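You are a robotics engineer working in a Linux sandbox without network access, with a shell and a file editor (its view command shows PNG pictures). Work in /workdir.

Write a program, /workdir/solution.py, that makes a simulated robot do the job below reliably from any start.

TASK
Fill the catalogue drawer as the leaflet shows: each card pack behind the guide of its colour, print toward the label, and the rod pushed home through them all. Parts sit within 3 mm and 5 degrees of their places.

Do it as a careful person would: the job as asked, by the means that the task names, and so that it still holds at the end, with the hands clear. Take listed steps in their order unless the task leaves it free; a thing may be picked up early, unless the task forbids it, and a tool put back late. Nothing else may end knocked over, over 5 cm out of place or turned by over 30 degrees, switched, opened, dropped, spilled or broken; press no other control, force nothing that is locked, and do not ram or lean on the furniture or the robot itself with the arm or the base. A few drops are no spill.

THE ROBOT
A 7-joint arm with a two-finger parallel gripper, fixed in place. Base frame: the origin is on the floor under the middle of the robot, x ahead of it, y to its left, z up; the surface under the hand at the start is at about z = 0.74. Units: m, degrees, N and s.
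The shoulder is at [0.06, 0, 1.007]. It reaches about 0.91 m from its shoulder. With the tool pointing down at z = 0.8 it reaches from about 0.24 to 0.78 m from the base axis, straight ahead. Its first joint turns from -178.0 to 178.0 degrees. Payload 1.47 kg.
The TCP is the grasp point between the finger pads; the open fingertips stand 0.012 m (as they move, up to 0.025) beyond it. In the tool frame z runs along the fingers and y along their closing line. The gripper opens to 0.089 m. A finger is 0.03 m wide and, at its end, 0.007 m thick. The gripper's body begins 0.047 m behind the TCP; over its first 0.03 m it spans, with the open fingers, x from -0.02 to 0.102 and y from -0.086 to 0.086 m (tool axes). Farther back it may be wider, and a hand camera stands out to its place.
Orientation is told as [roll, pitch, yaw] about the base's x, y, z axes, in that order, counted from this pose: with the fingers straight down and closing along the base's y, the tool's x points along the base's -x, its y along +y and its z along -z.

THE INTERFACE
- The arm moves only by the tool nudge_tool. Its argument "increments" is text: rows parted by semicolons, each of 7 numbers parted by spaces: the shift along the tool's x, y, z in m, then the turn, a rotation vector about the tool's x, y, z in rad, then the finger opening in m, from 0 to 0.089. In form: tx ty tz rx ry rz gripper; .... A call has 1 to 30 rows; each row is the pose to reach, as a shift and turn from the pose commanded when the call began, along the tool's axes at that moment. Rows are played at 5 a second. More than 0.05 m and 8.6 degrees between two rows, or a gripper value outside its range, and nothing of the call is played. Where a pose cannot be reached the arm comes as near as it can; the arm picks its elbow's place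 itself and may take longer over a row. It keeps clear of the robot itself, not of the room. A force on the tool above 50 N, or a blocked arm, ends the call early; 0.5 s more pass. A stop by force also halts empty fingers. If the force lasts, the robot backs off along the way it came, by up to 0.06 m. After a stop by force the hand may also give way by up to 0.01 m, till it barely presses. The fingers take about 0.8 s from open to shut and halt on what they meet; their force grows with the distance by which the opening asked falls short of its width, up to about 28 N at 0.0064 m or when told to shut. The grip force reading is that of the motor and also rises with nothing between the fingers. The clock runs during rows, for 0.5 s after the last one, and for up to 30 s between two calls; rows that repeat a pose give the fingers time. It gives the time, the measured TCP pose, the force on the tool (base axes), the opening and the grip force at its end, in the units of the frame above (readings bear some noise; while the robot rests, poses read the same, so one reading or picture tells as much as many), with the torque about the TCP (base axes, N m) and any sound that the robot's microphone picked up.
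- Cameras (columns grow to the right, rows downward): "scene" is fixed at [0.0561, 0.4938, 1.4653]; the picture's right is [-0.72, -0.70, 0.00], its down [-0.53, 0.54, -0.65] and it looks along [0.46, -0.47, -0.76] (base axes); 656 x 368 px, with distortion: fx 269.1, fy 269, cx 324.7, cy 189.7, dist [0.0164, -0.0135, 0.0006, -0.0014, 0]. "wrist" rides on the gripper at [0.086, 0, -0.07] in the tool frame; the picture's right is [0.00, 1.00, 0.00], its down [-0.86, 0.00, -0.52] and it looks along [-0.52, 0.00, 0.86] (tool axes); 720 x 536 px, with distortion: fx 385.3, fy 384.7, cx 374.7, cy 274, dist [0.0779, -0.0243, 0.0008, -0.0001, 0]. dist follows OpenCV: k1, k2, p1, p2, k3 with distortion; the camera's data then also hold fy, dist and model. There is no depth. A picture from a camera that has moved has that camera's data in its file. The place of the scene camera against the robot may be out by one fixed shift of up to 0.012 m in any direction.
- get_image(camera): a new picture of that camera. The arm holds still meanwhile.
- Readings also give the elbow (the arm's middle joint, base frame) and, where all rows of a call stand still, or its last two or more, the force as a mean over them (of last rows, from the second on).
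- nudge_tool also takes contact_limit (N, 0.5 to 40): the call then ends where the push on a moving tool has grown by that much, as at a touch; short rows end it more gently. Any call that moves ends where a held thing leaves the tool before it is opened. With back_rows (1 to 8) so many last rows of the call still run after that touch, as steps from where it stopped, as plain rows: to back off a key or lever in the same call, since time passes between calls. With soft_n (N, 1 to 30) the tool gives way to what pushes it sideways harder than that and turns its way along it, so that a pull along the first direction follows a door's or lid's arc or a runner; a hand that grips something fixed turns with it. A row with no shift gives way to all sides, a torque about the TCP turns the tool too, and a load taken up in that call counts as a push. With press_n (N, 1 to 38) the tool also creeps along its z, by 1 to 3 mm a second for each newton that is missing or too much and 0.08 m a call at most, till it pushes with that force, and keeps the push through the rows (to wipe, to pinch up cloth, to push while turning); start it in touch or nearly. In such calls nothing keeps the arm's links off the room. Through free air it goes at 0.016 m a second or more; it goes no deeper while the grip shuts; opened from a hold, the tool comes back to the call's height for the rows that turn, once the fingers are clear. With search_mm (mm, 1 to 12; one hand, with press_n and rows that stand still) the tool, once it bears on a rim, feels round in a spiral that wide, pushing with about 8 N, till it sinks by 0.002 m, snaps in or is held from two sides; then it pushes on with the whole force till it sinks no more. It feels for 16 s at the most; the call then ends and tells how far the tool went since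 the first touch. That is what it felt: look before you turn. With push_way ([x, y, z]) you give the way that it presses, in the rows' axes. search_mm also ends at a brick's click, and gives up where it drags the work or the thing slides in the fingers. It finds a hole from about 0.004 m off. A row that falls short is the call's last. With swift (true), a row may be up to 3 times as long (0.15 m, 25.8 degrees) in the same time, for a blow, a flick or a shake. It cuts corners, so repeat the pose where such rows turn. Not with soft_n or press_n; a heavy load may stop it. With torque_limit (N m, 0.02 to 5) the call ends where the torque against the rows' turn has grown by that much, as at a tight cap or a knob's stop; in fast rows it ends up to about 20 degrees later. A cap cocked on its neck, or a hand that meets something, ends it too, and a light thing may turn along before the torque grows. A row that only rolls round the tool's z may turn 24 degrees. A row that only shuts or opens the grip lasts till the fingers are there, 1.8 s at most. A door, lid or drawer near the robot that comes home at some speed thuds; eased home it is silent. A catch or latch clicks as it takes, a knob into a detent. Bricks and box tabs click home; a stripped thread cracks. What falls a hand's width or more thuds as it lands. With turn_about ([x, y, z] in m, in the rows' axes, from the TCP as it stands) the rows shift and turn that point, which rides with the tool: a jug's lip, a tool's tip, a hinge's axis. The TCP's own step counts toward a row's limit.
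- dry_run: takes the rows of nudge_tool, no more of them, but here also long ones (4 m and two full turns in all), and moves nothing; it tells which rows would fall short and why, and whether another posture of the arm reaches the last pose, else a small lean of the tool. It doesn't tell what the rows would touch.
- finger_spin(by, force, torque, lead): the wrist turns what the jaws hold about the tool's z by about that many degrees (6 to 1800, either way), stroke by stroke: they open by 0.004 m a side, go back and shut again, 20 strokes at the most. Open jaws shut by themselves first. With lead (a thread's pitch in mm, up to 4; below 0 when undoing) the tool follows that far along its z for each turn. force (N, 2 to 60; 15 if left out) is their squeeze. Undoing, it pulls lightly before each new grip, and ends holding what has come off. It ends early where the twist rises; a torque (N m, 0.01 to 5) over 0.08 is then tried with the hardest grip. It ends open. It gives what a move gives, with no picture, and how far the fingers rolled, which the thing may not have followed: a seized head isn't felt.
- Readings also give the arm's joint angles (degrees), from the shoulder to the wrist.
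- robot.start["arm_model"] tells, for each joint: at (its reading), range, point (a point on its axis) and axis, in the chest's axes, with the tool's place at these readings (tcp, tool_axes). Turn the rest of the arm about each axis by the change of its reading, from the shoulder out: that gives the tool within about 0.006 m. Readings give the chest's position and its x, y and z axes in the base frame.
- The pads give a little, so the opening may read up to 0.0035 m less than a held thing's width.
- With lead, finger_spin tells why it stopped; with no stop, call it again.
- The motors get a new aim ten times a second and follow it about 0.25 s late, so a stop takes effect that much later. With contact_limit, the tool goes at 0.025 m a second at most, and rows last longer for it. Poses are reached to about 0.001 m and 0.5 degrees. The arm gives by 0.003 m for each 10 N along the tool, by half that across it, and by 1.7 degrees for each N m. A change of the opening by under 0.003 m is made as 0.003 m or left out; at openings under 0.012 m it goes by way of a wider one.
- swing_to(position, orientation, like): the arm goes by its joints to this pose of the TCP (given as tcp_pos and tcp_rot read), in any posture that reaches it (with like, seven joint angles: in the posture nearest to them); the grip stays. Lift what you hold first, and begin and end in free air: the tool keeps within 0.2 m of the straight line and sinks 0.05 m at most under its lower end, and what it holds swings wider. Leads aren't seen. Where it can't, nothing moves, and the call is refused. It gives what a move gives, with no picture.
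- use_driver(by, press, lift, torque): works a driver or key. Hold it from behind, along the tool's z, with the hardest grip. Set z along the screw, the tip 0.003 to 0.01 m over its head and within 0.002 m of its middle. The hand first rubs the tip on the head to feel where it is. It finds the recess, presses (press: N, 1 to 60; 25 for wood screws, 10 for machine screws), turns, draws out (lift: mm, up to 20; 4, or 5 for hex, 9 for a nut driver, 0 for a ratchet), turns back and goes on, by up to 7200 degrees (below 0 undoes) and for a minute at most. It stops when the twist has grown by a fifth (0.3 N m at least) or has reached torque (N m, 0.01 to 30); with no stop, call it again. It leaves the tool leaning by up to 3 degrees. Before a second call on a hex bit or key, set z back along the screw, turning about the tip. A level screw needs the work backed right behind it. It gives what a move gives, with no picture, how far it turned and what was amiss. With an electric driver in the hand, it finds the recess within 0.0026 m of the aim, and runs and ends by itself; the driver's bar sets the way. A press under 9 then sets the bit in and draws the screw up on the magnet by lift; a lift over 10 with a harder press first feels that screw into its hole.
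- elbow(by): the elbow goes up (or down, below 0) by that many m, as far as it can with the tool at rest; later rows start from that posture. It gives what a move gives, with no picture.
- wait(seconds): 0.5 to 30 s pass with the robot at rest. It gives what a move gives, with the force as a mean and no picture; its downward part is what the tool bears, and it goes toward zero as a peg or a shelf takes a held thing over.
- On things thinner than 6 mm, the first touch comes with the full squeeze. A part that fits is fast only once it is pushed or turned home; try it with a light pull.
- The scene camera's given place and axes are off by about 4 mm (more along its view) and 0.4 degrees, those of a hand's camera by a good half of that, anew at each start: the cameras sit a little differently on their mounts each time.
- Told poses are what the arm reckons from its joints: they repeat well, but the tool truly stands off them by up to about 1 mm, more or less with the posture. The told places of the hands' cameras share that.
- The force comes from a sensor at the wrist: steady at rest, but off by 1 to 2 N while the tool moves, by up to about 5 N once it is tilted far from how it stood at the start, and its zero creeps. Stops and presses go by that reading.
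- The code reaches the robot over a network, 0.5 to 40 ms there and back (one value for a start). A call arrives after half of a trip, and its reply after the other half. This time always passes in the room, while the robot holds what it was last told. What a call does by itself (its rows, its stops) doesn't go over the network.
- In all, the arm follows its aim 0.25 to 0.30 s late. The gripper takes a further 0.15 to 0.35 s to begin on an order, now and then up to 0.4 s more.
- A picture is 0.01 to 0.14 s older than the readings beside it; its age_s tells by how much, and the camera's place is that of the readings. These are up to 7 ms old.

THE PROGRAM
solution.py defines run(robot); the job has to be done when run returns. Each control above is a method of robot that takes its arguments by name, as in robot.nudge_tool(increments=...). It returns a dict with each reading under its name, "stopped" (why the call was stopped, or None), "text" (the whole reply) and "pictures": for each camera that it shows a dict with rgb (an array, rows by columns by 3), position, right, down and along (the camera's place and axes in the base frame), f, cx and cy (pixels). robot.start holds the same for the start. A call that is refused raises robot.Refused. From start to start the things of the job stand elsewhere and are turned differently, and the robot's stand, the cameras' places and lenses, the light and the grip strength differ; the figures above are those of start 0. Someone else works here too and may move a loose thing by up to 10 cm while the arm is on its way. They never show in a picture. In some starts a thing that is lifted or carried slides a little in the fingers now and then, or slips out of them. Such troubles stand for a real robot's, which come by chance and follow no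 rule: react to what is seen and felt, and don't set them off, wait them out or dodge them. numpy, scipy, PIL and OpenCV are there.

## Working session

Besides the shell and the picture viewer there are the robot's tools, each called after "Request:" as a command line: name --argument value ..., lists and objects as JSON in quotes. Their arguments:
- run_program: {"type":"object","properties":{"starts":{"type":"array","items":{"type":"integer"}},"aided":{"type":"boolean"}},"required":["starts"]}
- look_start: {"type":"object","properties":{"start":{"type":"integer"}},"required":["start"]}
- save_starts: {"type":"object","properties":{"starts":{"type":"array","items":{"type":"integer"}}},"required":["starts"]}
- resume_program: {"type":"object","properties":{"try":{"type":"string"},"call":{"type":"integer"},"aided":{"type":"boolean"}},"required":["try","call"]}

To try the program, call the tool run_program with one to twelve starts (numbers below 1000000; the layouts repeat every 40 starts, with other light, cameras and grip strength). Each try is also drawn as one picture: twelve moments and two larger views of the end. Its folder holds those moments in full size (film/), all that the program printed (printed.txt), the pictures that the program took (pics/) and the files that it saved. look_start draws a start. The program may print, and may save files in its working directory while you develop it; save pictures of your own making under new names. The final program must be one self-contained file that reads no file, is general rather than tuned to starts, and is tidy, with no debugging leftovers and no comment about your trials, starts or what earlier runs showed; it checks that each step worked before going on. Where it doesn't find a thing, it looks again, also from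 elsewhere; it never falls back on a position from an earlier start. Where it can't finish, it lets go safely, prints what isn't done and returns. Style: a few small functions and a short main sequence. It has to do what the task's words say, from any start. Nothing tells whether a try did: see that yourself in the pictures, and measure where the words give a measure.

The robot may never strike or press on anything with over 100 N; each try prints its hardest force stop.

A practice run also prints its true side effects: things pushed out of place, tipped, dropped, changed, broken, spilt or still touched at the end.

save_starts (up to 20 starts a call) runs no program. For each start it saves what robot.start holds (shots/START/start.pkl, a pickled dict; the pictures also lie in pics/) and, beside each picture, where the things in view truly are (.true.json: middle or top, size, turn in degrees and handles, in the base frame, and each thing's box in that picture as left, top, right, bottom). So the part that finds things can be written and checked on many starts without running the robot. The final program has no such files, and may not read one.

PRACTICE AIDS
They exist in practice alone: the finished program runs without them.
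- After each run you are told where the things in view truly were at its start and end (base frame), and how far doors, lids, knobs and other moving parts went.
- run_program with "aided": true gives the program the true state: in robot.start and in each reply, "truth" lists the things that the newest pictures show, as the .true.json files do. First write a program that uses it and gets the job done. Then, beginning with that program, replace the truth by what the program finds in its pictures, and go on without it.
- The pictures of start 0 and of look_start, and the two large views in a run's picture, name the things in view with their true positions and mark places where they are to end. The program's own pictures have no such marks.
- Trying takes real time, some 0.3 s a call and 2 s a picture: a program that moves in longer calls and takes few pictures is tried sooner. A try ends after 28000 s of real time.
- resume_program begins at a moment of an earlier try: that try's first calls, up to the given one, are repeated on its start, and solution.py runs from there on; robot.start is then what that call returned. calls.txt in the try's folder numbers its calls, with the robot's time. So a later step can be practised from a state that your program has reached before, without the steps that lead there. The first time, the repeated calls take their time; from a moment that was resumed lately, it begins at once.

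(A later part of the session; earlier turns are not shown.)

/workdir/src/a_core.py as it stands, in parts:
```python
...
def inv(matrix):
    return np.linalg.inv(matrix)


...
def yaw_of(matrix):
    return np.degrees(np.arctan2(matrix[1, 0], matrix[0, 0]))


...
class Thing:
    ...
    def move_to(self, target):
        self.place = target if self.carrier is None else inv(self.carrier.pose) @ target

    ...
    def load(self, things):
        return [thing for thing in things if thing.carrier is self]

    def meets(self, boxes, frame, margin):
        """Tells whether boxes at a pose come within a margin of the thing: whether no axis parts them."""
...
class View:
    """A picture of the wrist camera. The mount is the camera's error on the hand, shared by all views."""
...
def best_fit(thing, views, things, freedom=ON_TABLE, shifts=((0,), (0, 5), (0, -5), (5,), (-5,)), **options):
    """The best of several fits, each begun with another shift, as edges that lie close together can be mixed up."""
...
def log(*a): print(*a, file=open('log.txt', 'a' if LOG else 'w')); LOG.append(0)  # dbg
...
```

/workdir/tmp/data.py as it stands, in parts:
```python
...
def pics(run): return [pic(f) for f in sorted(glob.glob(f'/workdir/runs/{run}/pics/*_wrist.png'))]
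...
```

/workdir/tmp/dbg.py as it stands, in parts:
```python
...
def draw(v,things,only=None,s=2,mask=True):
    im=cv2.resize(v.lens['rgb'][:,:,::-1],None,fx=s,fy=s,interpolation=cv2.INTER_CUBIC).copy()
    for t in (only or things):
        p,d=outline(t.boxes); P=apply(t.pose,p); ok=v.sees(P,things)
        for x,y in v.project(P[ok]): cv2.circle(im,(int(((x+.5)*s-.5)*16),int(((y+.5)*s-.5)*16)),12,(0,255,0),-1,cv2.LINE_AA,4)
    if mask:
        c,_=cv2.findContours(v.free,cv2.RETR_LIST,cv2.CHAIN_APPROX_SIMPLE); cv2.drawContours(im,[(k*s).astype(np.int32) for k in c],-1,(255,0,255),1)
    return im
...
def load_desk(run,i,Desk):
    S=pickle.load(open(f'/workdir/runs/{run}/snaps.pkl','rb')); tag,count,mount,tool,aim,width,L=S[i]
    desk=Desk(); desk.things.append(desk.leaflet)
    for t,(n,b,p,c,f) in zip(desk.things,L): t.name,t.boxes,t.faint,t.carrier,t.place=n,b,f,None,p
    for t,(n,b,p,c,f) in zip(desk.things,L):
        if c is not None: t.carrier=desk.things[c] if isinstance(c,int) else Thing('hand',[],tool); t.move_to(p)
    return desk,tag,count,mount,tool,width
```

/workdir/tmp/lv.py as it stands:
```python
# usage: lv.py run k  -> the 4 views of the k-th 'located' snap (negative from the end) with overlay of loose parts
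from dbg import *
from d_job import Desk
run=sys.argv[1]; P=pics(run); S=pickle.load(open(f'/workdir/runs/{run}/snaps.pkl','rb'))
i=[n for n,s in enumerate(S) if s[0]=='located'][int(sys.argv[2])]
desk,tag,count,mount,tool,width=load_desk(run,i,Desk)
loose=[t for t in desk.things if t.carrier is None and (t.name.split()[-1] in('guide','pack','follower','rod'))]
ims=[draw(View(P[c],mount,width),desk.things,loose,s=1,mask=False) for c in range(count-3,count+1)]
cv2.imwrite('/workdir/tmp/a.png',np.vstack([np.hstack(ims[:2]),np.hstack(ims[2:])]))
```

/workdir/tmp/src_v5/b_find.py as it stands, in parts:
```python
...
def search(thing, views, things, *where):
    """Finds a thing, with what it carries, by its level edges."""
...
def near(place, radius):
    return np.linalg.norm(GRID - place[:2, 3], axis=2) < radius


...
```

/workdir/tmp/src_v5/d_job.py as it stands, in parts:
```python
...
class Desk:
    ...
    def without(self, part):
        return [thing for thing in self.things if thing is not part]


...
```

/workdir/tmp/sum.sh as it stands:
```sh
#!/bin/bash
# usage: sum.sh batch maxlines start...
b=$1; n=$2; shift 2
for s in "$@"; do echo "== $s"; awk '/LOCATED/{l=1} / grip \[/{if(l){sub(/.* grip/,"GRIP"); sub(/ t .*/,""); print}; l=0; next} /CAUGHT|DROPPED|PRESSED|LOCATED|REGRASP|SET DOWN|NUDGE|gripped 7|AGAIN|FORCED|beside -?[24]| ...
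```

Request:
run_program --starts '[225,228,230,232,233,235,236]'

```text
start 225: the program ran to its end; ended at 1022 s after 619 calls; force stops 0; side effects: none; picture: runs/039_start225/film.png
truly, at the start (base frame, m): catalogue drawer middle [0.535, -0.122, 0.787], turned -94.0 degrees; guide card middle [0.424, -0.486, 0.793], turned -99.0 degrees; card pack middle [0.564, 0.226, 0.783], turned -72.0 degrees; guide card middle [0.406, -0.593, 0.793], turned -99.0 degrees; card pack middle [0.329, 0.279, 0.783], turned -80.0 degrees; guide card middle [0.442, -0.379, 0.793], turned -99.0 degrees; card pack middle [0.357, 0.114, 0.783], turned -80.0 degrees; guide card middle [0.418, -0.522, 0.793], turned -99.0 degrees; card pack middle [0.582, 0.173, 0.783], turned -72.0 degrees; guide card middle [0.436, -0.415, 0.793], turned -99.0 degrees; card pack middle [0.348, 0.169, 0.783], turned -80.0 degrees; guide card middle [0.412, -0.557, 0.793], turned -99.0 degrees; card pack middle [0.546, 0.279, 0.783], turned -72.0 degrees; guide card middle [0.43, -0.451, 0.793], turned -99.0 degrees; card pack middle [0.339, 0.224, 0.783], turned -80.0 degrees; follower block middle [0.599, 0.12, 0.785], turned -72.0 degrees
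truly, at the end (base frame, m): catalogue drawer middle [0.536, -0.122, 0.787], turned -88.0 degrees; guide card middle [0.539, -0.223, 0.801], turned -88.0 degrees; card pack middle [0.539, -0.208, 0.791], turned -88.0 degrees; guide card middle [0.538, -0.191, 0.801], turned -88.0 degrees; card pack middle [0.537, -0.175, 0.791], turned -88.0 degrees; guide card middle [0.538, -0.16, 0.801], turned -88.0 degrees; card pack middle [0.537, -0.144, 0.791], turned -88.0 degrees; guide card middle [0.537, -0.128, 0.801], turned -88.0 degrees; card pack middle [0.536, -0.11, 0.791], turned -89.0 degrees; guide card middle [0.536, -0.095, 0.801], turned -88.0 degrees; card pack middle [0.534, -0.079, 0.791], turned -88.0 degrees; guide card middle [0.535, -0.064, 0.801], turned -88.0 degrees; card pack middle [0.535, -0.047, 0.791], turned -88.0 degrees; guide card middle [0.534, -0.032, 0.801], turned -88.0 degrees; card pack middle [0.533, -0.016, 0.791], turned -88.0 degrees; follower block middle [0.533, 0.005, 0.793], turned -88.0 degrees
The drawer is filled and the rod is home.

start 228: the program ran to its end; ended at 930 s after 581 calls; force stops 0; side effects: none; picture: runs/039_start228/film.png
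truly, at the start (base frame, m): catalogue drawer middle [0.605, -0.008, 0.787], turned -77.0 degrees; guide card middle [0.466, -0.343, 0.793], turned -69.0 degrees; card pack middle [0.575, 0.314, 0.783], turned -99.0 degrees; guide card middle [0.504, -0.444, 0.793], turned -69.0 degrees; card pack middle [0.376, 0.365, 0.783], turned -87.0 degrees; guide card middle [0.428, -0.242, 0.793], turned -69.0 degrees; card pack middle [0.387, 0.197, 0.783], turned -87.0 degrees; guide card middle [0.479, -0.377, 0.793], turned -69.0 degrees; card pack middle [0.566, 0.259, 0.783], turned -99.0 degrees; guide card middle [0.441, -0.276, 0.793], turned -69.0 degrees; card pack middle [0.383, 0.253, 0.783], turned -87.0 degrees; guide card middle [0.492, -0.41, 0.793], turned -69.0 degrees; card pack middle [0.583, 0.37, 0.783], turned -99.0 degrees; guide card middle [0.454, -0.309, 0.793], turned -69.0 degrees; card pack middle [0.38, 0.309, 0.783], turned -87.0 degrees; follower block middle [0.557, 0.204, 0.785], turned -99.0 degrees
truly, at the end (base frame, m): catalogue drawer middle [0.606, -0.008, 0.787], turned -78.0 degrees; guide card middle [0.628, -0.108, 0.801], turned -78.0 degrees; card pack middle [0.625, -0.093, 0.791], turned -77.0 degrees; guide card middle [0.621, -0.076, 0.801], turned -78.0 degrees; card pack middle [0.616, -0.06, 0.791], turned -78.0 degrees; guide card middle [0.614, -0.045, 0.801], turned -77.0 degrees; card pack middle [0.61, -0.03, 0.791], turned -78.0 degrees; guide card middle [0.607, -0.013, 0.801], turned -78.0 degrees; card pack middle [0.603, 0.003, 0.791], turned -78.0 degrees; guide card middle [0.6, 0.018, 0.801], turned -78.0 degrees; card pack middle [0.596, 0.032, 0.791], turned -77.0 degrees; guide card middle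 [0.593, 0.049, 0.801], turned -78.0 degrees; card pack middle [0.59, 0.065, 0.791], turned -78.0 degrees; guide card middle [0.586, 0.08, 0.801], turned -78.0 degrees; card pack middle [0.583, 0.095, 0.791], turned -77.0 degrees; follower block middle [0.578, 0.115, 0.793], turned -77.0 degrees
The drawer is filled and the rod is home.

start 230: the program ran to its end; ended at 739 s after 474 calls; force stops 0; side effects: none; picture: runs/039_start230/film.png
truly, at the start (base frame, m): catalogue drawer middle [0.594, -0.062, 0.787], turned -82.0 degrees; guide card middle [0.485, -0.424, 0.793], turned -70.0 degrees; card pack middle [0.637, 0.319, 0.783], turned -97.0 degrees; guide card middle [0.522, -0.525, 0.793], turned -70.0 degrees; card pack middle [0.395, 0.365, 0.783], turned -94.0 degrees; guide card middle [0.448, -0.322, 0.793], turned -70.0 degrees; card pack middle [0.383, 0.197, 0.783], turned -94.0 degrees; guide card middle [0.497, -0.458, 0.793], turned -70.0 degrees; card pack middle [0.631, 0.263, 0.783], turned -97.0 degrees; guide card middle [0.46, -0.356, 0.793], turned -70.0 degrees; card pack middle [0.387, 0.253, 0.783], turned -94.0 degrees; guide card middle [0.509, -0.491, 0.793], turned -70.0 degrees; card pack middle [0.644, 0.374, 0.783], turned -97.0 degrees; guide card middle [0.472, -0.39, 0.793], turned -70.0 degrees; card pack middle [0.391, 0.309, 0.783], turned -94.0 degrees; follower block middle [0.624, 0.208, 0.785], turned -97.0 degrees
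truly, at the end (base frame, m): catalogue drawer middle [0.595, -0.062, 0.787], turned -82.0 degrees; guide card middle [0.608, -0.163, 0.801], turned -83.0 degrees; card pack middle [0.607, -0.147, 0.791], turned -82.0 degrees; guide card middle [0.604, -0.131, 0.801], turned -82.0 degrees; card pack middle [0.601, -0.115, 0.791], turned -83.0 degrees; guide card middle [0.6, -0.099, 0.801], turned -83.0 degrees; card pack middle [0.598, -0.083, 0.791], turned -82.0 degrees; guide card middle [0.596, -0.068, 0.801], turned -82.0 degrees; card pack middle [0.594, -0.052, 0.791], turned -82.0 degrees; guide card middle [0.592, -0.037, 0.801], turned -82.0 degrees; card pack middle [0.588, -0.021, 0.791], turned -83.0 degrees; guide card middle [0.588, -0.004, 0.801], turned -83.0 degrees; card pack middle [0.585, 0.012, 0.791], turned -84.0 degrees; guide card middle [0.583, 0.027, 0.801], turned -83.0 degrees; card pack middle [0.581, 0.042, 0.791], turned -82.0 degrees; follower block middle [0.579, 0.063, 0.793], turned -83.0 degrees
Stopped, as the rod rest was not found again. Not in place: rod

start 232: the program ran to its end; ended at 803 s after 513 calls; force stops 0; side effects: none; picture: runs/039_start232/film.png
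truly, at the start (base frame, m): catalogue drawer middle [0.663, -0.029, 0.787], turned -99.0 degrees; guide card middle [0.575, -0.363, 0.793], turned -102.0 degrees; card pack middle [0.706, 0.29, 0.783], turned -82.0 degrees; guide card middle [0.552, -0.469, 0.793], turned -102.0 degrees; card pack middle [0.496, 0.394, 0.783], turned -85.0 degrees; guide card middle [0.598, -0.258, 0.793], turned -102.0 degrees; card pack middle [0.509, 0.226, 0.783], turned -85.0 degrees; guide card middle [0.568, -0.398, 0.793], turned -102.0 degrees; card pack middle [0.714, 0.235, 0.783], turned -82.0 degrees; guide card middle [0.591, -0.293, 0.793], turned -102.0 degrees; card pack middle [0.504, 0.282, 0.783], turned -85.0 degrees; guide card middle [0.56, -0.433, 0.793], turned -102.0 degrees; card pack middle [0.698, 0.346, 0.783], turned -82.0 degrees; guide card middle [0.583, -0.328, 0.793], turned -102.0 degrees; card pack middle [0.5, 0.338, 0.783], turned -85.0 degrees; follower block middle [0.722, 0.179, 0.785], turned -82.0 degrees
truly, at the end (base frame, m): catalogue drawer middle [0.663, -0.03, 0.787], turned -79.0 degrees; guide card middle [0.683, -0.13, 0.801], turned -79.0 degrees; card pack middle [0.68, -0.113, 0.791], turned -79.0 degrees; guide card middle [0.677, -0.098, 0.801], turned -79.0 degrees; card pack middle [0.673, -0.084, 0.791], turned -79.0 degrees; guide card middle [0.671, -0.067, 0.801], turned -79.0 degrees; card pack middle [0.667, -0.052, 0.791], turned -79.0 degrees; guide card middle [0.665, -0.036, 0.801], turned -79.0 degrees; card pack middle [0.662, -0.021, 0.791], turned -79.0 degrees; guide card middle [0.658, -0.005, 0.801], turned -79.0 degrees; card pack middle [0.654, 0.011, 0.791], turned -79.0 degrees; guide card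 middle [0.651, 0.027, 0.801], turned -79.0 degrees; card pack middle [0.648, 0.044, 0.791], turned -78.0 degrees; guide card middle [0.646, 0.058, 0.801], turned -79.0 degrees; card pack middle [0.643, 0.073, 0.791], turned -79.0 degrees; follower block middle [0.639, 0.094, 0.793], turned -79.0 degrees
Stopped, as the rod cannot be taken as it lies. Not in place: rod

start 233: the program ran to its end; ended at 2232 s after 815 calls; force stops 0; side effects: none; picture: runs/039_start233/film.png
truly, at the start (base frame, m): catalogue drawer middle [0.654, 0.062, 0.787], turned -79.0 degrees; guide card middle [0.512, -0.293, 0.793], turned -84.0 degrees; card pack middle [0.652, 0.399, 0.783], turned -100.0 degrees; guide card middle [0.524, -0.4, 0.793], turned -84.0 degrees; card pack middle [0.453, 0.451, 0.783], turned -89.0 degrees; guide card middle [0.5, -0.185, 0.793], turned -84.0 degrees; card pack middle [0.457, 0.283, 0.783], turned -89.0 degrees; guide card middle [0.516, -0.329, 0.793], turned -84.0 degrees; card pack middle [0.643, 0.344, 0.783], turned -100.0 degrees; guide card middle [0.504, -0.221, 0.793], turned -84.0 degrees; card pack middle [0.456, 0.339, 0.783], turned -89.0 degrees; guide card middle [0.52, -0.364, 0.793], turned -84.0 degrees; card pack middle [0.662, 0.454, 0.783], turned -100.0 degrees; guide card middle [0.508, -0.257, 0.793], turned -84.0 degrees; card pack middle [0.454, 0.395, 0.783], turned -89.0 degrees; follower block middle [0.634, 0.289, 0.785], turned -100.0 degrees
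truly, at the end (base frame, m): catalogue drawer middle [0.654, 0.062, 0.787], turned -79.0 degrees; guide card middle [0.539, -0.332, 0.793], turned -82.0 degrees; card pack middle [0.652, 0.399, 0.783], turned -100.0 degrees; guide card middle [0.556, -0.441, 0.793], turned -82.0 degrees; card pack middle [0.453, 0.451, 0.783], turned -89.0 degrees; guide card middle [0.523, -0.225, 0.793], turned -82.0 degrees; card pack middle [0.457, 0.283, 0.783], turned -89.0 degrees; guide card middle [0.655, 0.057, 0.801], turned -79.0 degrees; card pack middle [0.643, 0.344, 0.783], turned -100.0 degrees; guide card middle [0.65, 0.087, 0.801], turned -79.0 degrees; card pack middle [0.645, 0.104, 0.791], turned -79.0 degrees; guide card middle [0.535, -0.406, 0.795], turned -83.0 degrees; card pack middle [0.638, 0.138, 0.791], turned -79.0 degrees; guide card middle [0.637, 0.151, 0.801], turned -79.0 degrees; card pack middle [0.633, 0.164, 0.791], turned -80.0 degrees; follower block middle [0.629, 0.186, 0.793], turned -78.0 degrees
Stopped, as the purple guide does not go in. Not in place: purple guide, blue pack, yellow guide, yellow pack, green guide, green pack, red guide, red pack, rod

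start 235: the program ran to its end; ended at 1138 s after 655 calls; force stops 0; side effects: none; picture: runs/039_start235/film.png
truly, at the start (base frame, m): catalogue drawer middle [0.535, -0.005, 0.787], turned -92.0 degrees; guide card middle [0.518, -0.351, 0.793], turned -122.0 degrees; card pack middle [0.615, 0.337, 0.783], turned -98.0 degrees; guide card middle [0.461, -0.442, 0.793], turned -122.0 degrees; card pack middle [0.381, 0.424, 0.783], turned -90.0 degrees; guide card middle [0.575, -0.259, 0.793], turned -122.0 degrees; card pack middle [0.381, 0.256, 0.783], turned -90.0 degrees; guide card middle [0.499, -0.381, 0.793], turned -122.0 degrees; card pack middle [0.608, 0.281, 0.783], turned -98.0 degrees; guide card middle [0.556, -0.289, 0.793], turned -122.0 degrees; card pack middle [0.381, 0.312, 0.783], turned -90.0 degrees; guide card middle [0.48, -0.412, 0.793], turned -122.0 degrees; card pack middle [0.622, 0.392, 0.783], turned -98.0 degrees; guide card middle [0.537, -0.32, 0.793], turned -122.0 degrees; card pack middle [0.381, 0.368, 0.783], turned -90.0 degrees; follower block middle [0.6, 0.226, 0.785], turned -98.0 degrees
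truly, at the end (base frame, m): catalogue drawer middle [0.537, -0.004, 0.787], turned -114.0 degrees; guide card middle [0.496, -0.097, 0.801], turned -114.0 degrees; card pack middle [0.502, -0.083, 0.791], turned -114.0 degrees; guide card middle [0.509, -0.068, 0.801], turned -114.0 degrees; card pack middle [0.514, -0.054, 0.791], turned -114.0 degrees; guide card middle [0.522, -0.039, 0.801], turned -114.0 degrees; card pack middle [0.528, -0.024, 0.791], turned -114.0 degrees; guide card middle [0.535, -0.009, 0.801], turned -114.0 degrees; card pack middle [0.541, 0.005, 0.791], turned -114.0 degrees; guide card middle [0.548, 0.02, 0.801], turned -114.0 degrees; card pack middle [0.553, 0.035, 0.791], turned -114.0 degrees; guide card middle [0.56, 0.049, 0.801], turned -114.0 degrees; card pack middle [0.566, 0.061, 0.791], turned -114.0 degrees; guide card middle [0.573, 0.079, 0.801], turned -114.0 degrees; card pack middle [0.58, 0.092, 0.791], turned -114.0 degrees; follower block middle [0.587, 0.111, 0.793], turned -113.0 degrees
The drawer is filled and the rod is home.

start 236: the program ran to its end; ended at 1479 s after 769 calls; force stops 0; side effects: none; picture: runs/039_start236/film.png
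truly, at the start (base frame, m): catalogue drawer middle [0.575, 0.076, 0.787], turned -96.0 degrees; guide card middle [0.447, -0.289, 0.793], turned -89.0 degrees; card pack middle [0.571, 0.434, 0.783], turned -91.0 degrees; guide card middle [0.45, -0.397, 0.793], turned -89.0 degrees; card pack middle [0.376, 0.497, 0.783], turned -87.0 degrees; guide card middle [0.445, -0.181, 0.793], turned -89.0 degrees; card pack middle [0.383, 0.329, 0.783], turned -87.0 degrees; guide card middle [0.448, -0.325, 0.793], turned -89.0 degrees; card pack middle [0.57, 0.378, 0.783], turned -91.0 degrees; guide card middle [0.446, -0.217, 0.793], turned -89.0 degrees; card pack middle [0.381, 0.385, 0.783], turned -87.0 degrees; guide card middle [0.449, -0.361, 0.793], turned -89.0 degrees; card pack middle [0.571, 0.49, 0.783], turned -91.0 degrees; guide card middle [0.447, -0.253, 0.793], turned -89.0 degrees; card pack middle [0.378, 0.441, 0.783], turned -87.0 degrees; follower block middle [0.569, 0.322, 0.785], turned -91.0 degrees
truly, at the end (base frame, m): catalogue drawer middle [0.575, 0.076, 0.787], turned -91.0 degrees; guide card middle [0.573, -0.026, 0.801], turned -91.0 degrees; card pack middle [0.574, -0.01, 0.791], turned -92.0 degrees; guide card middle [0.574, 0.006, 0.801], turned -91.0 degrees; card pack middle [0.573, 0.023, 0.791], turned -92.0 degrees; guide card middle [0.575, 0.038, 0.801], turned -92.0 degrees; card pack middle [0.574, 0.053, 0.791], turned -92.0 degrees; guide card middle [0.575, 0.07, 0.801], turned -91.0 degrees; card pack middle [0.576, 0.086, 0.791], turned -91.0 degrees; guide card middle [0.576, 0.102, 0.801], turned -91.0 degrees; card pack middle [0.575, 0.118, 0.791], turned -91.0 degrees; guide card middle [0.577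, 0.134, 0.801], turned -91.0 degrees; card pack middle [0.577, 0.148, 0.791], turned -91.0 degrees; guide card middle [0.578, 0.166, 0.801], turned -91.0 degrees; card pack middle [0.578, 0.18, 0.791], turned -91.0 degrees; follower block middle [0.577, 0.203, 0.793], turned 89.0 degrees
solution.py:1296: UserWarning: Gimbal lock detected. Setting third angle to zero since it is not possible to uniquely determine all angles.
  quality = fit_part(part, views, desk.things, point) if len(views) > 1 else 0
Stopped, as the rod cannot be taken as it lies. Not in place: rod
```

```bash
cd /workdir; tmp/sum.sh 039 30 225 228 230 232 233 235 236 | cut -c1-420
```

```text
== 225

CAUGHT purple guide 35 | down 16 | LOC 0.78 0.29 [565 -204 785] [30 27 -87] | GRIP [0. 50 48] [180 15 90]
FORCED rod 3
DROPPED [425 -288 895] 734 | LOC 0.57 0 [376 -280 746] [0. -0 -99] | LOC 0.67 0 [374 -285 745] [0. -0 -100]
ROD grip -90 4 0 0 0
ROD back -0
FORCED rod 3
DROPPED [424 -287 895] 822 | LOC 0.56 0 [367 -274 746] [0. -0 -100] | LOC 0.7 0 [368 -274 747] [0. -1 -100]
ROD grip -90 4 0 0 0
ROD back -0
FORCED rod 4
DROPPED [445 -321 894] 910 | LOC 0.62 0 [403 -329 747] [0. -0 -98]
ROD grip -50 6 0 0 0
ROD back -0
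== 228

FORCED rod 4
DROPPED [573 -235 894] 630 | LOC 0.59 0 [493 -219 772] [-0 -6 -94] | LOC 0.64 0 [494 -217 773] [0. -6 -94]
ROD grip -90 10 15 0 0
ROD back -0
FORCED rod 4
DROPPED [572 -239 894] 715 | LOC 0.6 0 [564 -216 747] [-0 0.5 -77] | LOC 0.64 0 [565 -220 747] [-0 0.4 -77]
ROD grip -50 4 0 0 -15
ROD back -0
FORCED rod 2
DROPPED [519 -178 894] 804 | LOC 0.65 0 [454 -174 747] [0. -0 -99] | LOC 0.73 0 [453 -173 746] [-0 -0 -99]
ROD grip -90 4 0 0 0
ROD back -0
== 230

FORCED rod 1
DROPPED [455 -165 894] 654 | LOC 0.7 0 [374 -145 769] [0. -0 -92] | LOC 0.81 0 [375 -145 770] [0. -0 -92]
ROD grip -90 10 0 0 0
ROD back 0.6
AGAIN rod rest 0.23 [86 -114] -5
AGAIN rod rest 0.03 [71 128] 2
AGAIN rod rest 0.07 [76 127] 2
AGAIN rod rest 0.39 [-2 -0] 0.2
== 232

CAUGHT purple guide 75 | down 34 | LOC 0.76 0.22 [716 -111 789] [32 18 -76] | GRIP [0. 44 48] [180 0. 90]
CAUGHT red guide 50 | down  | LOC 0.81 0.1 [702 -119 785] [26 11 -77] | GRIP [0. 38 56] [180 -10 90]
FORCED rod 2
DROPPED [579 -216 893] 762 | LOC 0.74 0 [513 -217 746] [0. -0 -92] | LOC 0.8 0 [514 -217 748] [-0 -1 -92]
== 233

DROPPED stopped in row 4: [526 -339 949] 200 | LOC 0.41 0.11 [519 -353 749] [1 33 -84] | LOC 0.42 0.12 [521 -351 750] [3 35 -82] | LOC 0.83 0.14 [520 -367 768] [0.1 26 -84]
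NUDGE purple guide [524 -400 835] [14 -139 0.] [180 -12 -80] | LOC 0.81 0.13 [523 -389 767] [0.2 26 -82] | GRIP [0. 0. 64] [180 -30 90] | LOC 0.77 0.09 [525 -394 769] [0.7 20 -83] | GRIP [0. -38 56] [180 -10 90] | LOC 0.75 0.06 [516 -399 776] [-89 16 -80] | GRIP [0. 3 48] [180 -20 90]
PRESSED purple pack [-0 -0 -0] | LOC 0.72 0.06 [516 -400 775] [-89 17 -79]
NUDGE purple guide [556 -413 840] [13 -89 0.] [180 -12 -37] | LOC 0.73 0.08 [516 -375 768] [0.4 49 -83] | GRIP [0. -3 64] [180 -50 90] | LOC 0.81 0.07 [515 -369 768] [0.3 52 -87] | GRIP [0. 0. 64] [180 -40 90] | LOC 0.79 0.05 [519 -357 768] [0.2 52 -86]
AGAIN guide stand 0.67 [-27 -11] -2 | GRIP [0. 0. 39] [180 0. 90] | LOC 0.83 0.17 [519 -357 768] [0.2 52 -86]
NUDGE purple guide [521 -386 792] [44 2 0.] [180 0. -34] | LOC 0.84 0.17 [526 -363 768] [0. 52 -84] | GRIP [0. -44 48] [180 0. 90]
CAUGHT orange pack 123 | down 17 | LOC 0.95 0.43 [674 -52 834] [-0 0. -78] | GRIP [0. -44 48] [180 0. 90] | LOC 0.84 0.17 [526 -363 767] [-0 52 -84]
NUDGE purple guide [529 -392 791] [44 4 0.] [180 0. -34] | LOC 0.55 0.1 [535 -381 790] [-175 60 102]
AGAIN guide stand 0.71 [-13 -10] 4 | GRIP [0. 0. 39] [180 0. 90] | LOC 0.79 0.42 [534 -368 767] [-1 54 -82]
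NUDGE purple guide [539 -398 790] [-41 16 0.] [180 0. -34] | LOC 0.87 0.43 [534 -368 767] [-1 54 -82]
NUDGE purple guide [538 -397 790] [-41 16 0.] [180 0. -34] | LOC 0.87 0.43 [533 -368 767] [-1 54 -82]
NUDGE purple guide [537 -397 790] [-41 16 0.] [180 0. -34] | LOC 0.87 0.43 [532 -368 767] [-1 54 -82]
NUDGE purple guide [537 -397 790] [-41 16 0.] [180 0. -34] | LOC 0.88 0.43 [532 -368 767] [-1 54 -82]
NUDGE purple guide [536 -398 790] [-41 16 0.] [180 0. -34] | LOC 0.88 0.43 [531 -368 767] [-1 54 -82]
NUDGE purple guide [535 -398 789] [-41 16 0.] [180 0. -34] | LOC 0.88 0.44 [530 -368 767] [-1 54 -83]
NUDGE purple guide [534 -398 789] [-41 16 0.] [180 0. -34] | LOC 0.87 0.43 [529 -368 767] [-1 54 -82]
NUDGE purple guide [534 -398 790] [-41 16 0.] [180 0. -34] | LOC 0.85 0.43 [529 -368 767] [-0 54 -82]
NUDGE purple guide [533 -398 789] [-41 16 0.] [180 0. -34] | LOC 0.87 0.43 [529 -368 767] [-1 54 -83]
NUDGE purple guide [533 -398 790] [-41 16 0.] [180 0. -34] | LOC 0.87 0.43 [529 -368 767] [-0 54 -82]
NUDGE purple guide [533 -398 790] [-41 16 0.] [180 0. -34] | LOC 0.88 0.43 [529 -368 767] [-1 54 -83]
NUDGE purple guide [533 -398 790] [-41 16 0.] [180 0. -34] | LOC 0.87 0.43 [529 -368 767] [-1 54 -82]
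NUDGE purple guide [533 -398 790] [-41 16 0.] [180 0. -34] | LOC 0.88 0.43 [529 -368 767] [-1 54 -83]
NUDGE purple guide [533 -398 789] [-41 16 0.] [180 0. -34]
== 235

DROPPED stopped in row 5: [612 331 949] 278 | LOC 0.82 0.61 [624 401 774] [-178 -72 82] | LOC 0.95 0.71 [624 401 774] [-177 -72 82] | REGRASP 75 [156 -41 11] [-90 0. 180] | GRIP [-4 5 37] [-90 0. 45] |  gripped 75 17 [-1, 0.1, 0.3] | down -0 | LOC 0.85 0.55 [525 -126 896] [-90 -0 66] | GRIP [0. 3 48] [180 20 -90]
PRESSED purple pack [-0 -0 -0] |  corner True 0.45 0.9
FORCED rod 4
DROPPED [383 -220 894] 852 | LOC 0.7 0 [352 -178 747] [0. -0 -107] | LOC 0.82 0 [353 -175 748] [0. -1 -107]
ROD grip -70 6 0 0 0
ROD back 0.1
FORCED rod 12
DROPPED [395 -327 832] 947 | LOC 0.73 0 [367 -392 748] [0. -1 -113]
ROD grip -90 4 0 0 0
ROD back -0
FORCED rod 10
DROPPED [395 -327 890] 1024.3 | LOC 0.74 0 [367 -392 747] [0. -1 -113]
ROD grip -90 4 0 0 0
ROD back 0.7
== 236

AGAIN drawer 0.87 [-59 -57] 0.8
DROPPED stopped in row 6: [578 202 950] 155 heard: thud | LOC 0.86 0.59 [428 234 779] [179 63 160]
NUDGE follower [464 222 768] [-44 -132 0.] [180 0. 28] | LOC 0.92 0.58 [411 194 774] [179 68 157]
NUDGE follower [447 179 766] [-33 -83 0.] [180 0. 25] | LOC 0.93 0.58 [396 157 751] [-176 86 157]
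NUDGE follower [431 140 756] [3 -44 0.] [180 0. 21] | LOC 0.83 0.58 [403 122 747] [32 90 0.]
NUDGE follower [436 101 754] [-6 -139 0.] [180 0. 151] | LOC 0.87 0.58 [399 -12 747] [33 90 0.] | REGRASP 78 [180 -30 56] [-90 0. 180] | GRIP [6 4 39] [90 0. 120] |  gripped 78 18 [0.2, 0.6, 0.2] | down -1 | LOC 0.7 0.55 [611 -39 896] [-89 -0 88] | GRIP [0. -3 42] [180 40 -90]
AGAIN drawer 0.75 [-2 1] -0
DROPPED stopped in row 16: [576 135 950] 701 | LOC 0.8 0.28 [554 122 784] [-30 -29 -78] | REGRASP 2 [-147 25 -153] [-90 -12 180] | GRIP [0. -57 12] [-180 60 -90] | down -0 | LOC 0.68 0.27 [610 -26 819] [-89 -14 89] | GRIP [0. -38 39] [180 -40 90]
AGAIN rod rest 0.85 [8 -0] 3
FORCED rod 8
DROPPED [545 -243 894] 1281.3 | LOC 0.78 0 [484 -198 778] [-0 20 -96] | LOC 0.8 0 [484 -199 778] [0. 20 -96]
ROD grip -90 10 0 0 0
ROD back -0
FORCED rod 9
DROPPED [565 -276 895] 1370.5 | LOC 0.79 0 [505 -244 778] [0. 18 -96] | LOC 0.86 0 [505 -243 778] [0. 18 -96]
ROD grip -90 10 0 0 0
ROD back -0
FORCED rod 1
DROPPED [406 -22 894] 1458.1 | LOC 0.67 0 [479 -41 749] [-0 -1 -84]
```

```bash
cd /workdir && grep -n -A62 "DROPPED" runs/039_start233/log.txt | cut -c1-150 | grep -v "swing" | head -64; cd tmp; python lv.py 039_start233 4
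```

```text
49:DROPPED stopped in row 4:  [ 526.7 -339.1  949.8] 200.8 chest axes: [[
51-LOCATED purple guide 0.41 0.11 [ 519.9 -353.9  749.4] [  1.1  33.7 -84.1]
53-LOCATED purple guide 0.42 0.12 [ 521.2 -351.5  750.2] [  3.8  35.7 -82.5]
55-LOCATED purple guide 0.83 0.14 [ 520.7 -367.   768. ] [  0.1  26.4 -84. ]
56-   drawer 0.92 [-0.5 -0.2] 0.0
57-NUDGE purple guide [ 524.  -400.2  835.2] [  14.4 -139.3    0. ] [180.  -12.  -80.2]
58-  stop row 11: the force on th [ -0.3   0.2 -15.4] [-0.2, 0.1, 1.1]
59-  stop  [-0.4  0.3 14.2] [-0.1, -0.3, 0.3]
60-   nudged [ -7.6  80.  -18.8] [-0.1, -0.3, 0.3] chest axes: [[1.0, 0.0, 0.0], [0.0, 1.0, 0.0], [0.0, 0.0, 1.0]]
61-LOCATED purple guide 0.81 0.13 [ 523.4 -389.4  767.3] [  0.2  26.9 -82.7]
62-purple guide grip [ 0.  0. 64.] [180. -30.  90.] t 345.7
63-  stop row 13: the force on th [ 0.   0.9 -3. ] [0.2, -0.8, 0.9]
64-   gripped 9.9 28.0 [-1.3, -2.5, 2.9]
66-LOCATED purple guide 0.77 0.09 [ 525.  -394.4  769.7] [  0.7  20.5 -83.3]
67-purple guide grip [  0. -38.  56.] [180. -10.  90.] t 387.4
68-   gripped 6.8 27.8 [-1.5, 0.2, 1.0]
69-LOCATED purple guide 0.75 0.06 [ 516.4 -399.7  776.9] [-89.9  16.9 -80. ]
70-   drawer 0.93 [0.1 0. ] 0.0
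71-   pack stand 0.99 [-0.3  0.1] 0.0
72-   part 1.0
73-purple pack grip [ 0.  3. 48.] [180. -20.  90.] t 476.3
74-   gripped 24.0 27.8 [-0.2, -0.8, 1.0]
76-   drawer 0.85 [0.3 0.3] -0.2
77-   hand 1.0 [-0.3  0.4 -0. ] [0.1 0.  0.1]
78-   beside 0
79-   down [-0.3  0.7 34.5] [ 0.2 -0.   0.1] [0.1, -0.2, -1.1]
80-   drawer 0.8 [ 0.1 -0.2] 0.2
81-   placed 0.78 [-3.  -0.   0.8] [ 0.4  0.6 -0.3]
82-PRESSED purple pack [-0.8 -0.7 -0.8]
84-LOCATED purple guide 0.72 0.06 [ 516.4 -400.3  775.9] [-89.4  17.1 -79.4]
86-   drawer 0.8 [-0.2 -0.1] -0.0
87-NUDGE purple guide [ 556.1 -413.   840.4] [ 13.2 -89.    0. ] [180.  -12.  -37.8]
88-  stop row 7: the force on the [ -0.5   0.7 -26.5] [0.0, -0.6, 0.2]
89-  stop  [ 1.  -0.4 17.2] [-0.1, -0.6, 0.8]
90-   nudged [ -5.1  30.7 -10.7] [-0.1, -0.6, 0.8] chest axes: [[1.0, 0.0, 0.0], [0.0, 1.0, 0.0], [0.0, 0.0, 1.0]]
91-LOCATED purple guide 0.73 0.08 [ 516.  -375.4  768.3] [  0.4  49.3 -83.1]
92-purple guide grip [ 0. -3. 64.] [180. -50.  90.] t 627.1
93-  stop  [ -67.6 -112.4  -10.4] [0.3, -0.1, 0.3]
95-  stop row 6: the force on the [ -4.3  32.  -29.9] [0.6, -0.6, 1.4]
97-LOCATED purple guide 0.81 0.07 [ 515.4 -369.4  768.1] [  0.3  52.3 -87.3]
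98-purple guide grip [ 0.  0. 64.] [180. -40.  90.] t 669.7
99-  stop  [ -45.5 -100.1   -8.4] [0.0, -0.5, -0.2]
101-  stop row 10: the force on th [ -1.1  18.3 -15.2] [0.0, -0.7, 0.9]
103-LOCATED purple guide 0.79 0.05 [ 519.9 -357.2  768. ] [  0.2  52.4 -86.2]
105-   drawer 0.83 [0.1 0.1] 0.0
106-   guide stand 0.15 [ 5.4 -0.8] -0.1
107-AGAIN guide stand 0.67 [-27.5 -11.7] -2.5
108-   guide stand 0.56 [-0.4 -0.4] -0.0
109-   part 0.94
110-orange guide grip [ 0.  0. 39.] [180.   0.  90.] t 768.4
111-   gripped 2.0 23.8 [0.2, -0.5, -0.1]
```

View /workdir/tmp/a.png

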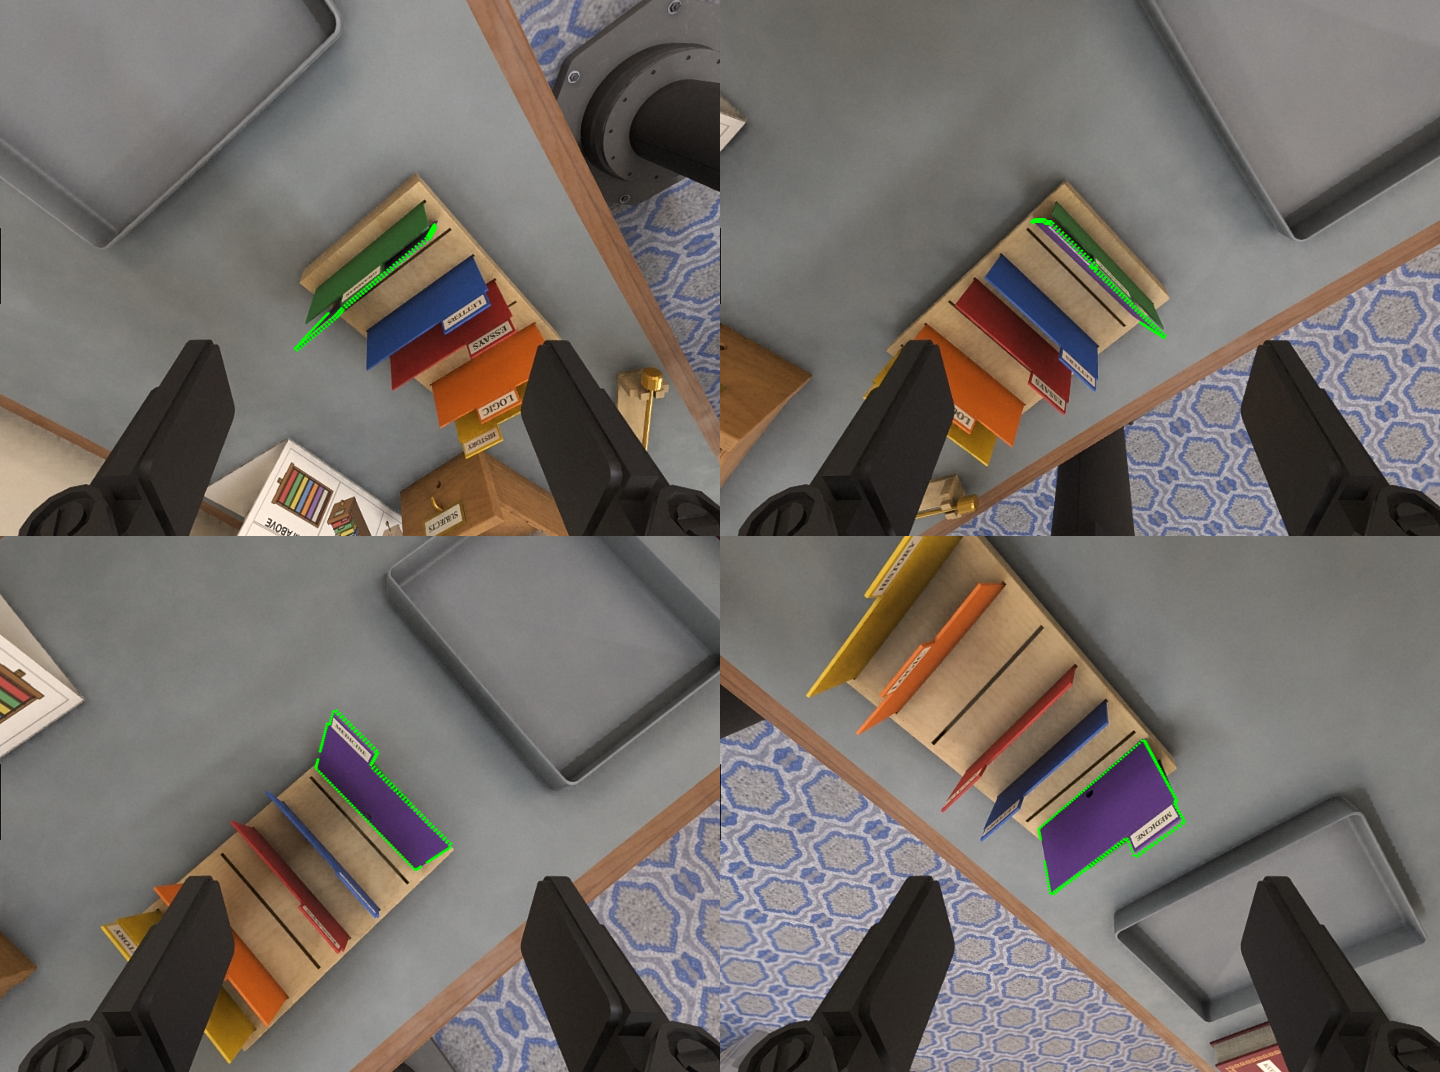

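```bash
cd /workdir && for f in runs/*/log.txt; do awk -v f=$(dirname $f | sed 's/runs.//') '/ grip \[/{n=$1" "$2} /^DROPPED stopped/{print f, n, $5; }' $f; done | sed 's/_start/ /' | awk '{k=$2" "$3" "$4; if(!(k in s)){s[k]=1; printf "%s:%s %s r%s; ", $2,$3,$4,$5}}'; echo; ls runs | sed 's/.*start//' | sort -u | wc -l; cat tmp/x7.py tmp/cfg.py
```

```text
118:4:  r; 119:10:  r; 86:8:  r; 122:white pack r7:; 158:blue pack r4:; 122:purple pack r4:; 158:blue guide r15:; 158:purple pack r4:; 118:purple guide r17:; 122:white guide r12:; 4:green guide r2:; 7:yellow guide r5:; 118:white guide r4:; 69:follower grip r4:; 7:red pack r5:; 205:yellow guide r4:; 212:purple guide r17:; 212:red guide r1:; 215:blue pack r11:; 233:purple guide r4:; 235:purple pack r5:; 236:follower grip r6:; 236:purple guide r16:; 
63
real_run = run
def run(robot):
    robot = Slippery(robot, int(robot.start['tcp_pos'][0] * 1e4) + SEED)
    rng = robot.rng
    real = globals()['fetch']
    def forced(arm, part, grip, width):
        held = real(arm, part, grip, width)
        if held and part.name in todo:
            todo.remove(part.name); robot.left = int(rng.integers(*ROWS)); log('FORCED', part.name, robot.left)
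        return held
    globals()['fetch'] = forced
    names = ['follower'] + [f'{colour} {kind}' for colour in TABS for kind in ('guide', 'pack')]
    todo = [n for n in names if rng.random() < CHANCE(n)]
    real_run(robot)
SEED, ROWS = 1, (2, 16)
CHANCE = lambda n: 0.3 * ('guide' in n)
```

```bash
cd /workdir && tail -22 runs/039_start230/log.txt | cut -c1-150; cd tmp; cat > sv.py <<'E'
# usage: sv.py run tag k... -> picture of the k-th snap with that tag, overlay of everything
from dbg import *
from d_job import Desk
run=sys.argv[1]; P=pics(run); S=pickle.load(open(f'/workdir/runs/{run}/snaps.pkl','rb'))
ims=[]
for k in sys.argv[3:]:
    i=[n for n,s in enumerate(S) if s[0]==sys.argv[2]][int(k)]
    desk,tag,count,mount,tool,width=load_desk(run,i,Desk)
    ims.append(draw(View(P[count],mount,width),desk.things,s=1,mask=False))
cv2.imwrite('/workdir/tmp/a.png',np.hstack(ims))
E
python sv.py 039_start230 again -4 -1
```

```text
   drawer 0.73 [-0.7  0.3] 0.2
   rod rest 0.59 [-1.1  0.8] 0.3
rod seen 0.85 [-1.   0.4 32. ] t 638.7
rod plan (0, 0, 15)
   gripped 4.8 26.8 [0.3, -0.1, -0.2]
FORCED rod 1
DROPPED forced release [ 455.5 -165.7  894.3] 654.5 chest position
  swing True [-1.2, -13.1, -23.2, 122.2, -5.4, 70.0, 80.5] [-26.7 -10.5   0.  120.9   0.   69.6  75.7]
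LOCATED rod 0.7 0 [ 374.7 -145.5  769.7] [  0.   -0.1 -92.5]
LOCATED rod 0.81 0 [ 375.1 -145.7  770.5] [  0.   -0.5 -92.5]
ROD grip -90 10 0 0 0
   gripped 4.8 26.4 [0.5, -0.2, -0.1]
ROD back 0.6
   drawer 0.78 [ 0.2 -0.1] -0.1
   rod rest 0.25 [-0.4  0. ] 0.2
  swing True [19.4, -61.1, -30.7, 150.0, -39.2, 62.3, 28.1] [-24.5 -48.8   0.  151.5   2.7  49.4  -5.7]
AGAIN rod rest 0.23 [  86.  -114.1] -5.2
AGAIN rod rest 0.03 [ 71.8 128.8] 2.1
  swing True [10.7, -64.3, -35.6, 148.2, -45.1, 66.3, 30.4] [-42.1 -47.1   0.  150.6   4.5  48.8  -9.4]
AGAIN rod rest 0.07 [ 76.5 127.8] 2.1
  swing True [32.9, -43.8, -40.6, 139.1, -40.7, 53.1, 28.4] [-18.2 -30.2   0.  140.6   1.8  41.6  -3.6]
AGAIN rod rest 0.39 [-2.3 -0.6] 0.2
```

View /workdir/tmp/a.png

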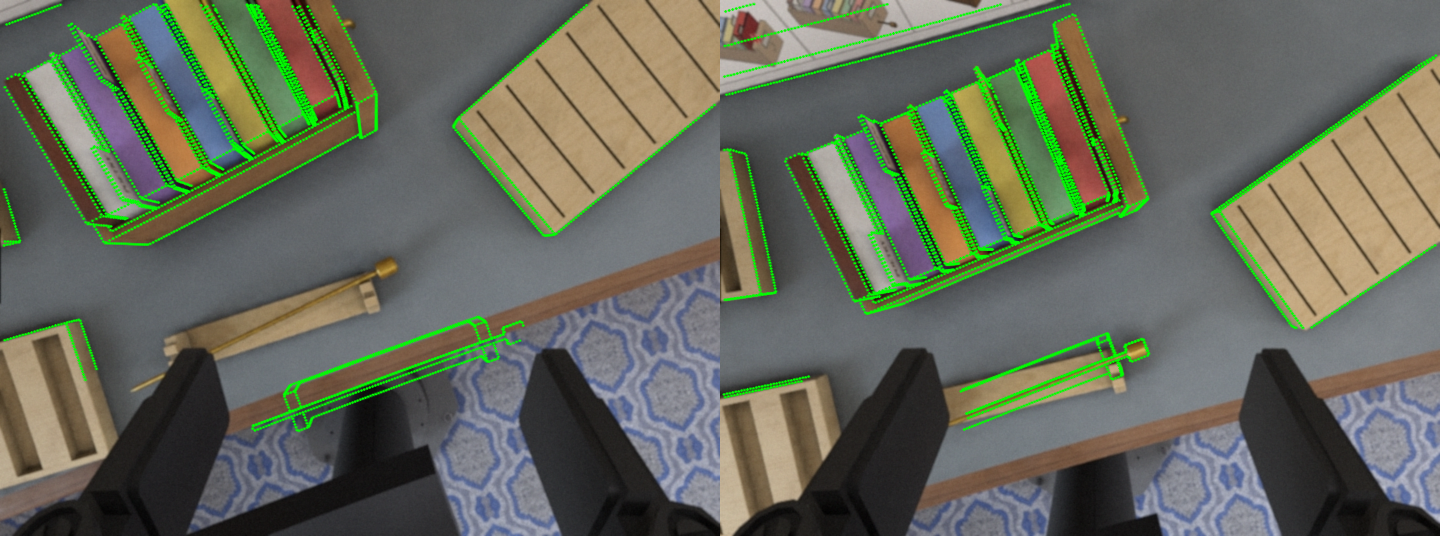

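```bash
cd /workdir/tmp && cat > snapio.py <<'E'
from dbg import *
from m_main import *
import a_core,b_find,c_arm,d_job,e_parts,f_rod,g_room,h_lost,m_main,time,glob
def quiet():
    for m in (a_core,b_find,c_arm,d_job,e_parts,f_rod,g_room,h_lost,m_main): m.log=lambda *a: None
def located(run):
    P=pics(run); S=pickle.load(open(f'/workdir/runs/{run}/snaps.pkl','rb')); C=pickle.load(open(f'/workdir/runs/{run}/colours.pkl','rb'))
    names=[' '.join(l.split()[1:3]) if l.split()[2] in('guide','pack') else l.split()[1] for l in open(f'/workdir/runs/{run}/log.txt') if l.startswith('LOCATED')]
    for k,i in enumerate(n for n,s in enumerate(S) if s[0]=='located'):
        def get(i=i,k=k):
            desk,tag,count,mount,tool,width=load_desk(run,i,Desk)
            for t in desk.things: t.colour=C.get(t.name)
            return desk,desk.part(names[k]),[View(P[c],mount,width) for c in range(count-3,count+1)]
        yield get
E
cat > t62.py <<'E'
from snapio import *
quiet()
for arg in sys.argv[1:]:
  run,ks=arg.split(':'); G=list(located(run))
  for k in map(int,ks.split(',')):
    desk,part,views=G[k](); out=f'{run[9:]} {k} {part.name}:'
    for t in (desk.drawer,desk.rest,*desk.stands):
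        if not t.meets(part.boxes,part.pose,60): continue
        b=t.pose; things=desk.without(part)
        q=best_fit(t,views,desk.things); d=inv(b)@t.pose; t.move_to(b); t0=time.time()
        q2=search(t,views,desk.things,near(b,150),yaw_of(b)+np.arange(-60,61,3)); d2=inv(b)@t.pose; t.move_to(b)
        out+=f' | {t.name[:7]} {q:.2f} {d[:2,3].round()} {yaw_of(d):.0f}; {q2:.2f} {d2[:2,3].round()} {yaw_of(d2):.0f} {time.time()-t0:.0f}s'
    print(out)
E
python t62.py 039_start230:0,1 039_start233:2,3,5,7,9,10,13,14 039_start236:0,2,4,6,8,12 039_start225:1,3 039_start228:0,4 039_start232:3 039_start235:0,3
```

```text
230 0 rod: | rod res 0.34 [ -0. -10.] -3; 0.61 [ -1. -18.] -8 1s | pack st 0.84 [1. 1.] 0; 0.84 [1. 1.] 0 0s
230 1 rod: | rod res 0.28 [ 1. -1.] -0; 0.58 [  2. -18.] -8 1s | pack st 0.90 [0. 1.] 0; 0.90 [0. 1.] 0 0s
233 2 purple guide: | guide s 0.73 [0. 0.] 0; 0.74 [0. 0.] 0 2s
233 3 purple guide: | guide s 0.20 [1. 1.] 1; 0.73 [-22.   1.] 1 2s
233 5 purple guide: | guide s 0.20 [ 0. -1.] -1; 0.72 [-15.  -4.] -3 2s
233 7 purple guide: | guide s 0.20 [ 0. -1.] 0; 0.52 [-42.  -6.] -3 2s
233 9 purple guide: | guide s 0.23 [-1. -6.] 0; 0.58 [-27. -12.] -2 2s
233 10 purple guide: | guide s 0.60 [1. 0.] 0; 0.60 [1. 0.] 0 2s
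233 13 purple guide: | guide s 0.44 [-5. -2.] 0; 0.60 [-6. -5.] 2 2s
233 14 purple guide: | guide s 0.21 [-1. -1.] -0; 0.61 [-13. -11.] 4 2s
236 0 follower: | drawer 0.77 [1. 0.] -0; 0.77 [1. 0.] -0 2s | rod res 0.50 [3. 1.] 1; 0.52 [5. 2.] 2 1s | pack st 0.94 [0. 1.] -0; 0.94 [0. 1.] -0 1s | pack st 0.85 [0. 0.] 0; 0.85 [0. 0.] 0 1s
236 2 follower: | drawer 0.81 [0. 0.] -0; 0.81 [0. 0.] -0 2s | rod res 0.34 [ 1. -1.] -0; 0.58 [11. -1.] 4 1s
236 4 follower: | drawer 0.82 [-0.  0.] 0; 0.82 [-0.  0.] 0 2s | rod res 0.39 [ 7. -2.] 0; 0.64 [12. -0.] 4 1s | guide s 0.71 [-1. -0.] 0; 0.33 [32. -0.] 0 1s
236 6 purple guide: | drawer 0.76 [ 0. -0.] 0; 0.75 [ 0. -0.] 0 3s
236 8 rod: | drawer 0.77 [-0.  0.] -0; 0.77 [-0.  0.] -0 3s | guide s 0.63 [-1.  0.] -0; 0.63 [-1.  0.] -0 1s
236 12 rod: | drawer 0.77 [0. 0.] 0; 0.77 [0. 0.] 0 4s | rod res 0.64 [-1. -0.] 0; 0.40 [-13.  -0.] 0 1s
225 1 rod: | drawer 0.68 [-1.  0.] -0; 0.69 [-1.  0.] -0 5s | rod res 0.70 [0. 1.] 0; 0.69 [0. 1.] 0 1s | guide s 0.87 [-1.  0.] 0; 0.87 [-1.  0.] 0 0s
225 3 rod: | drawer 0.69 [-1.  1.] -0; 0.69 [-1.  1.] -0 4s | rod res 0.66 [-0.  1.] -0; 0.71 [-1.  1.] -0 1s | guide s 0.88 [-1.  0.] 0; 0.88 [-1.  0.] 0 0s
228 0 rod: | drawer 0.75 [-0.  1.] 0; 0.75 [-0.  1.] 0 4s | rod res 0.85 [-0.  0.] 0; 0.38 [12.  0.] -0 1s | guide s 0.64 [-0.  0.] 0; 0.65 [-0.  0.] 0 1s
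228 4 rod: | drawer 0.79 [0. 1.] 0; 0.53 [3. 1.] 0 5s | rod res 0.64 [-0.  0.] 0; 0.64 [-0.  0.] 0 1s | guide s 0.78 [-1. -0.] 0; 0.78 [-1. -0.] 0 1s
232 3 rod: | drawer 0.72 [0. 1.] 0; 0.72 [0. 1.] 0 4s | rod res 0.67 [-0. -0.] -0; 0.38 [-12.  -0.] -0 1s | guide s 0.81 [-1.  0.] -0; 0.85 [-1.  0.] 0 1s
235 0 purple pack: | pack st 0.82 [ 0. -0.] -0; 0.82 [ 0. -0.] -0 2s
235 3 rod: | drawer 0.81 [0. 1.] -0; 0.57 [2. 1.] 0 4s | rod res 0.70 [-1.  0.] -0; 0.57 [4. 0.] 0 1s
```

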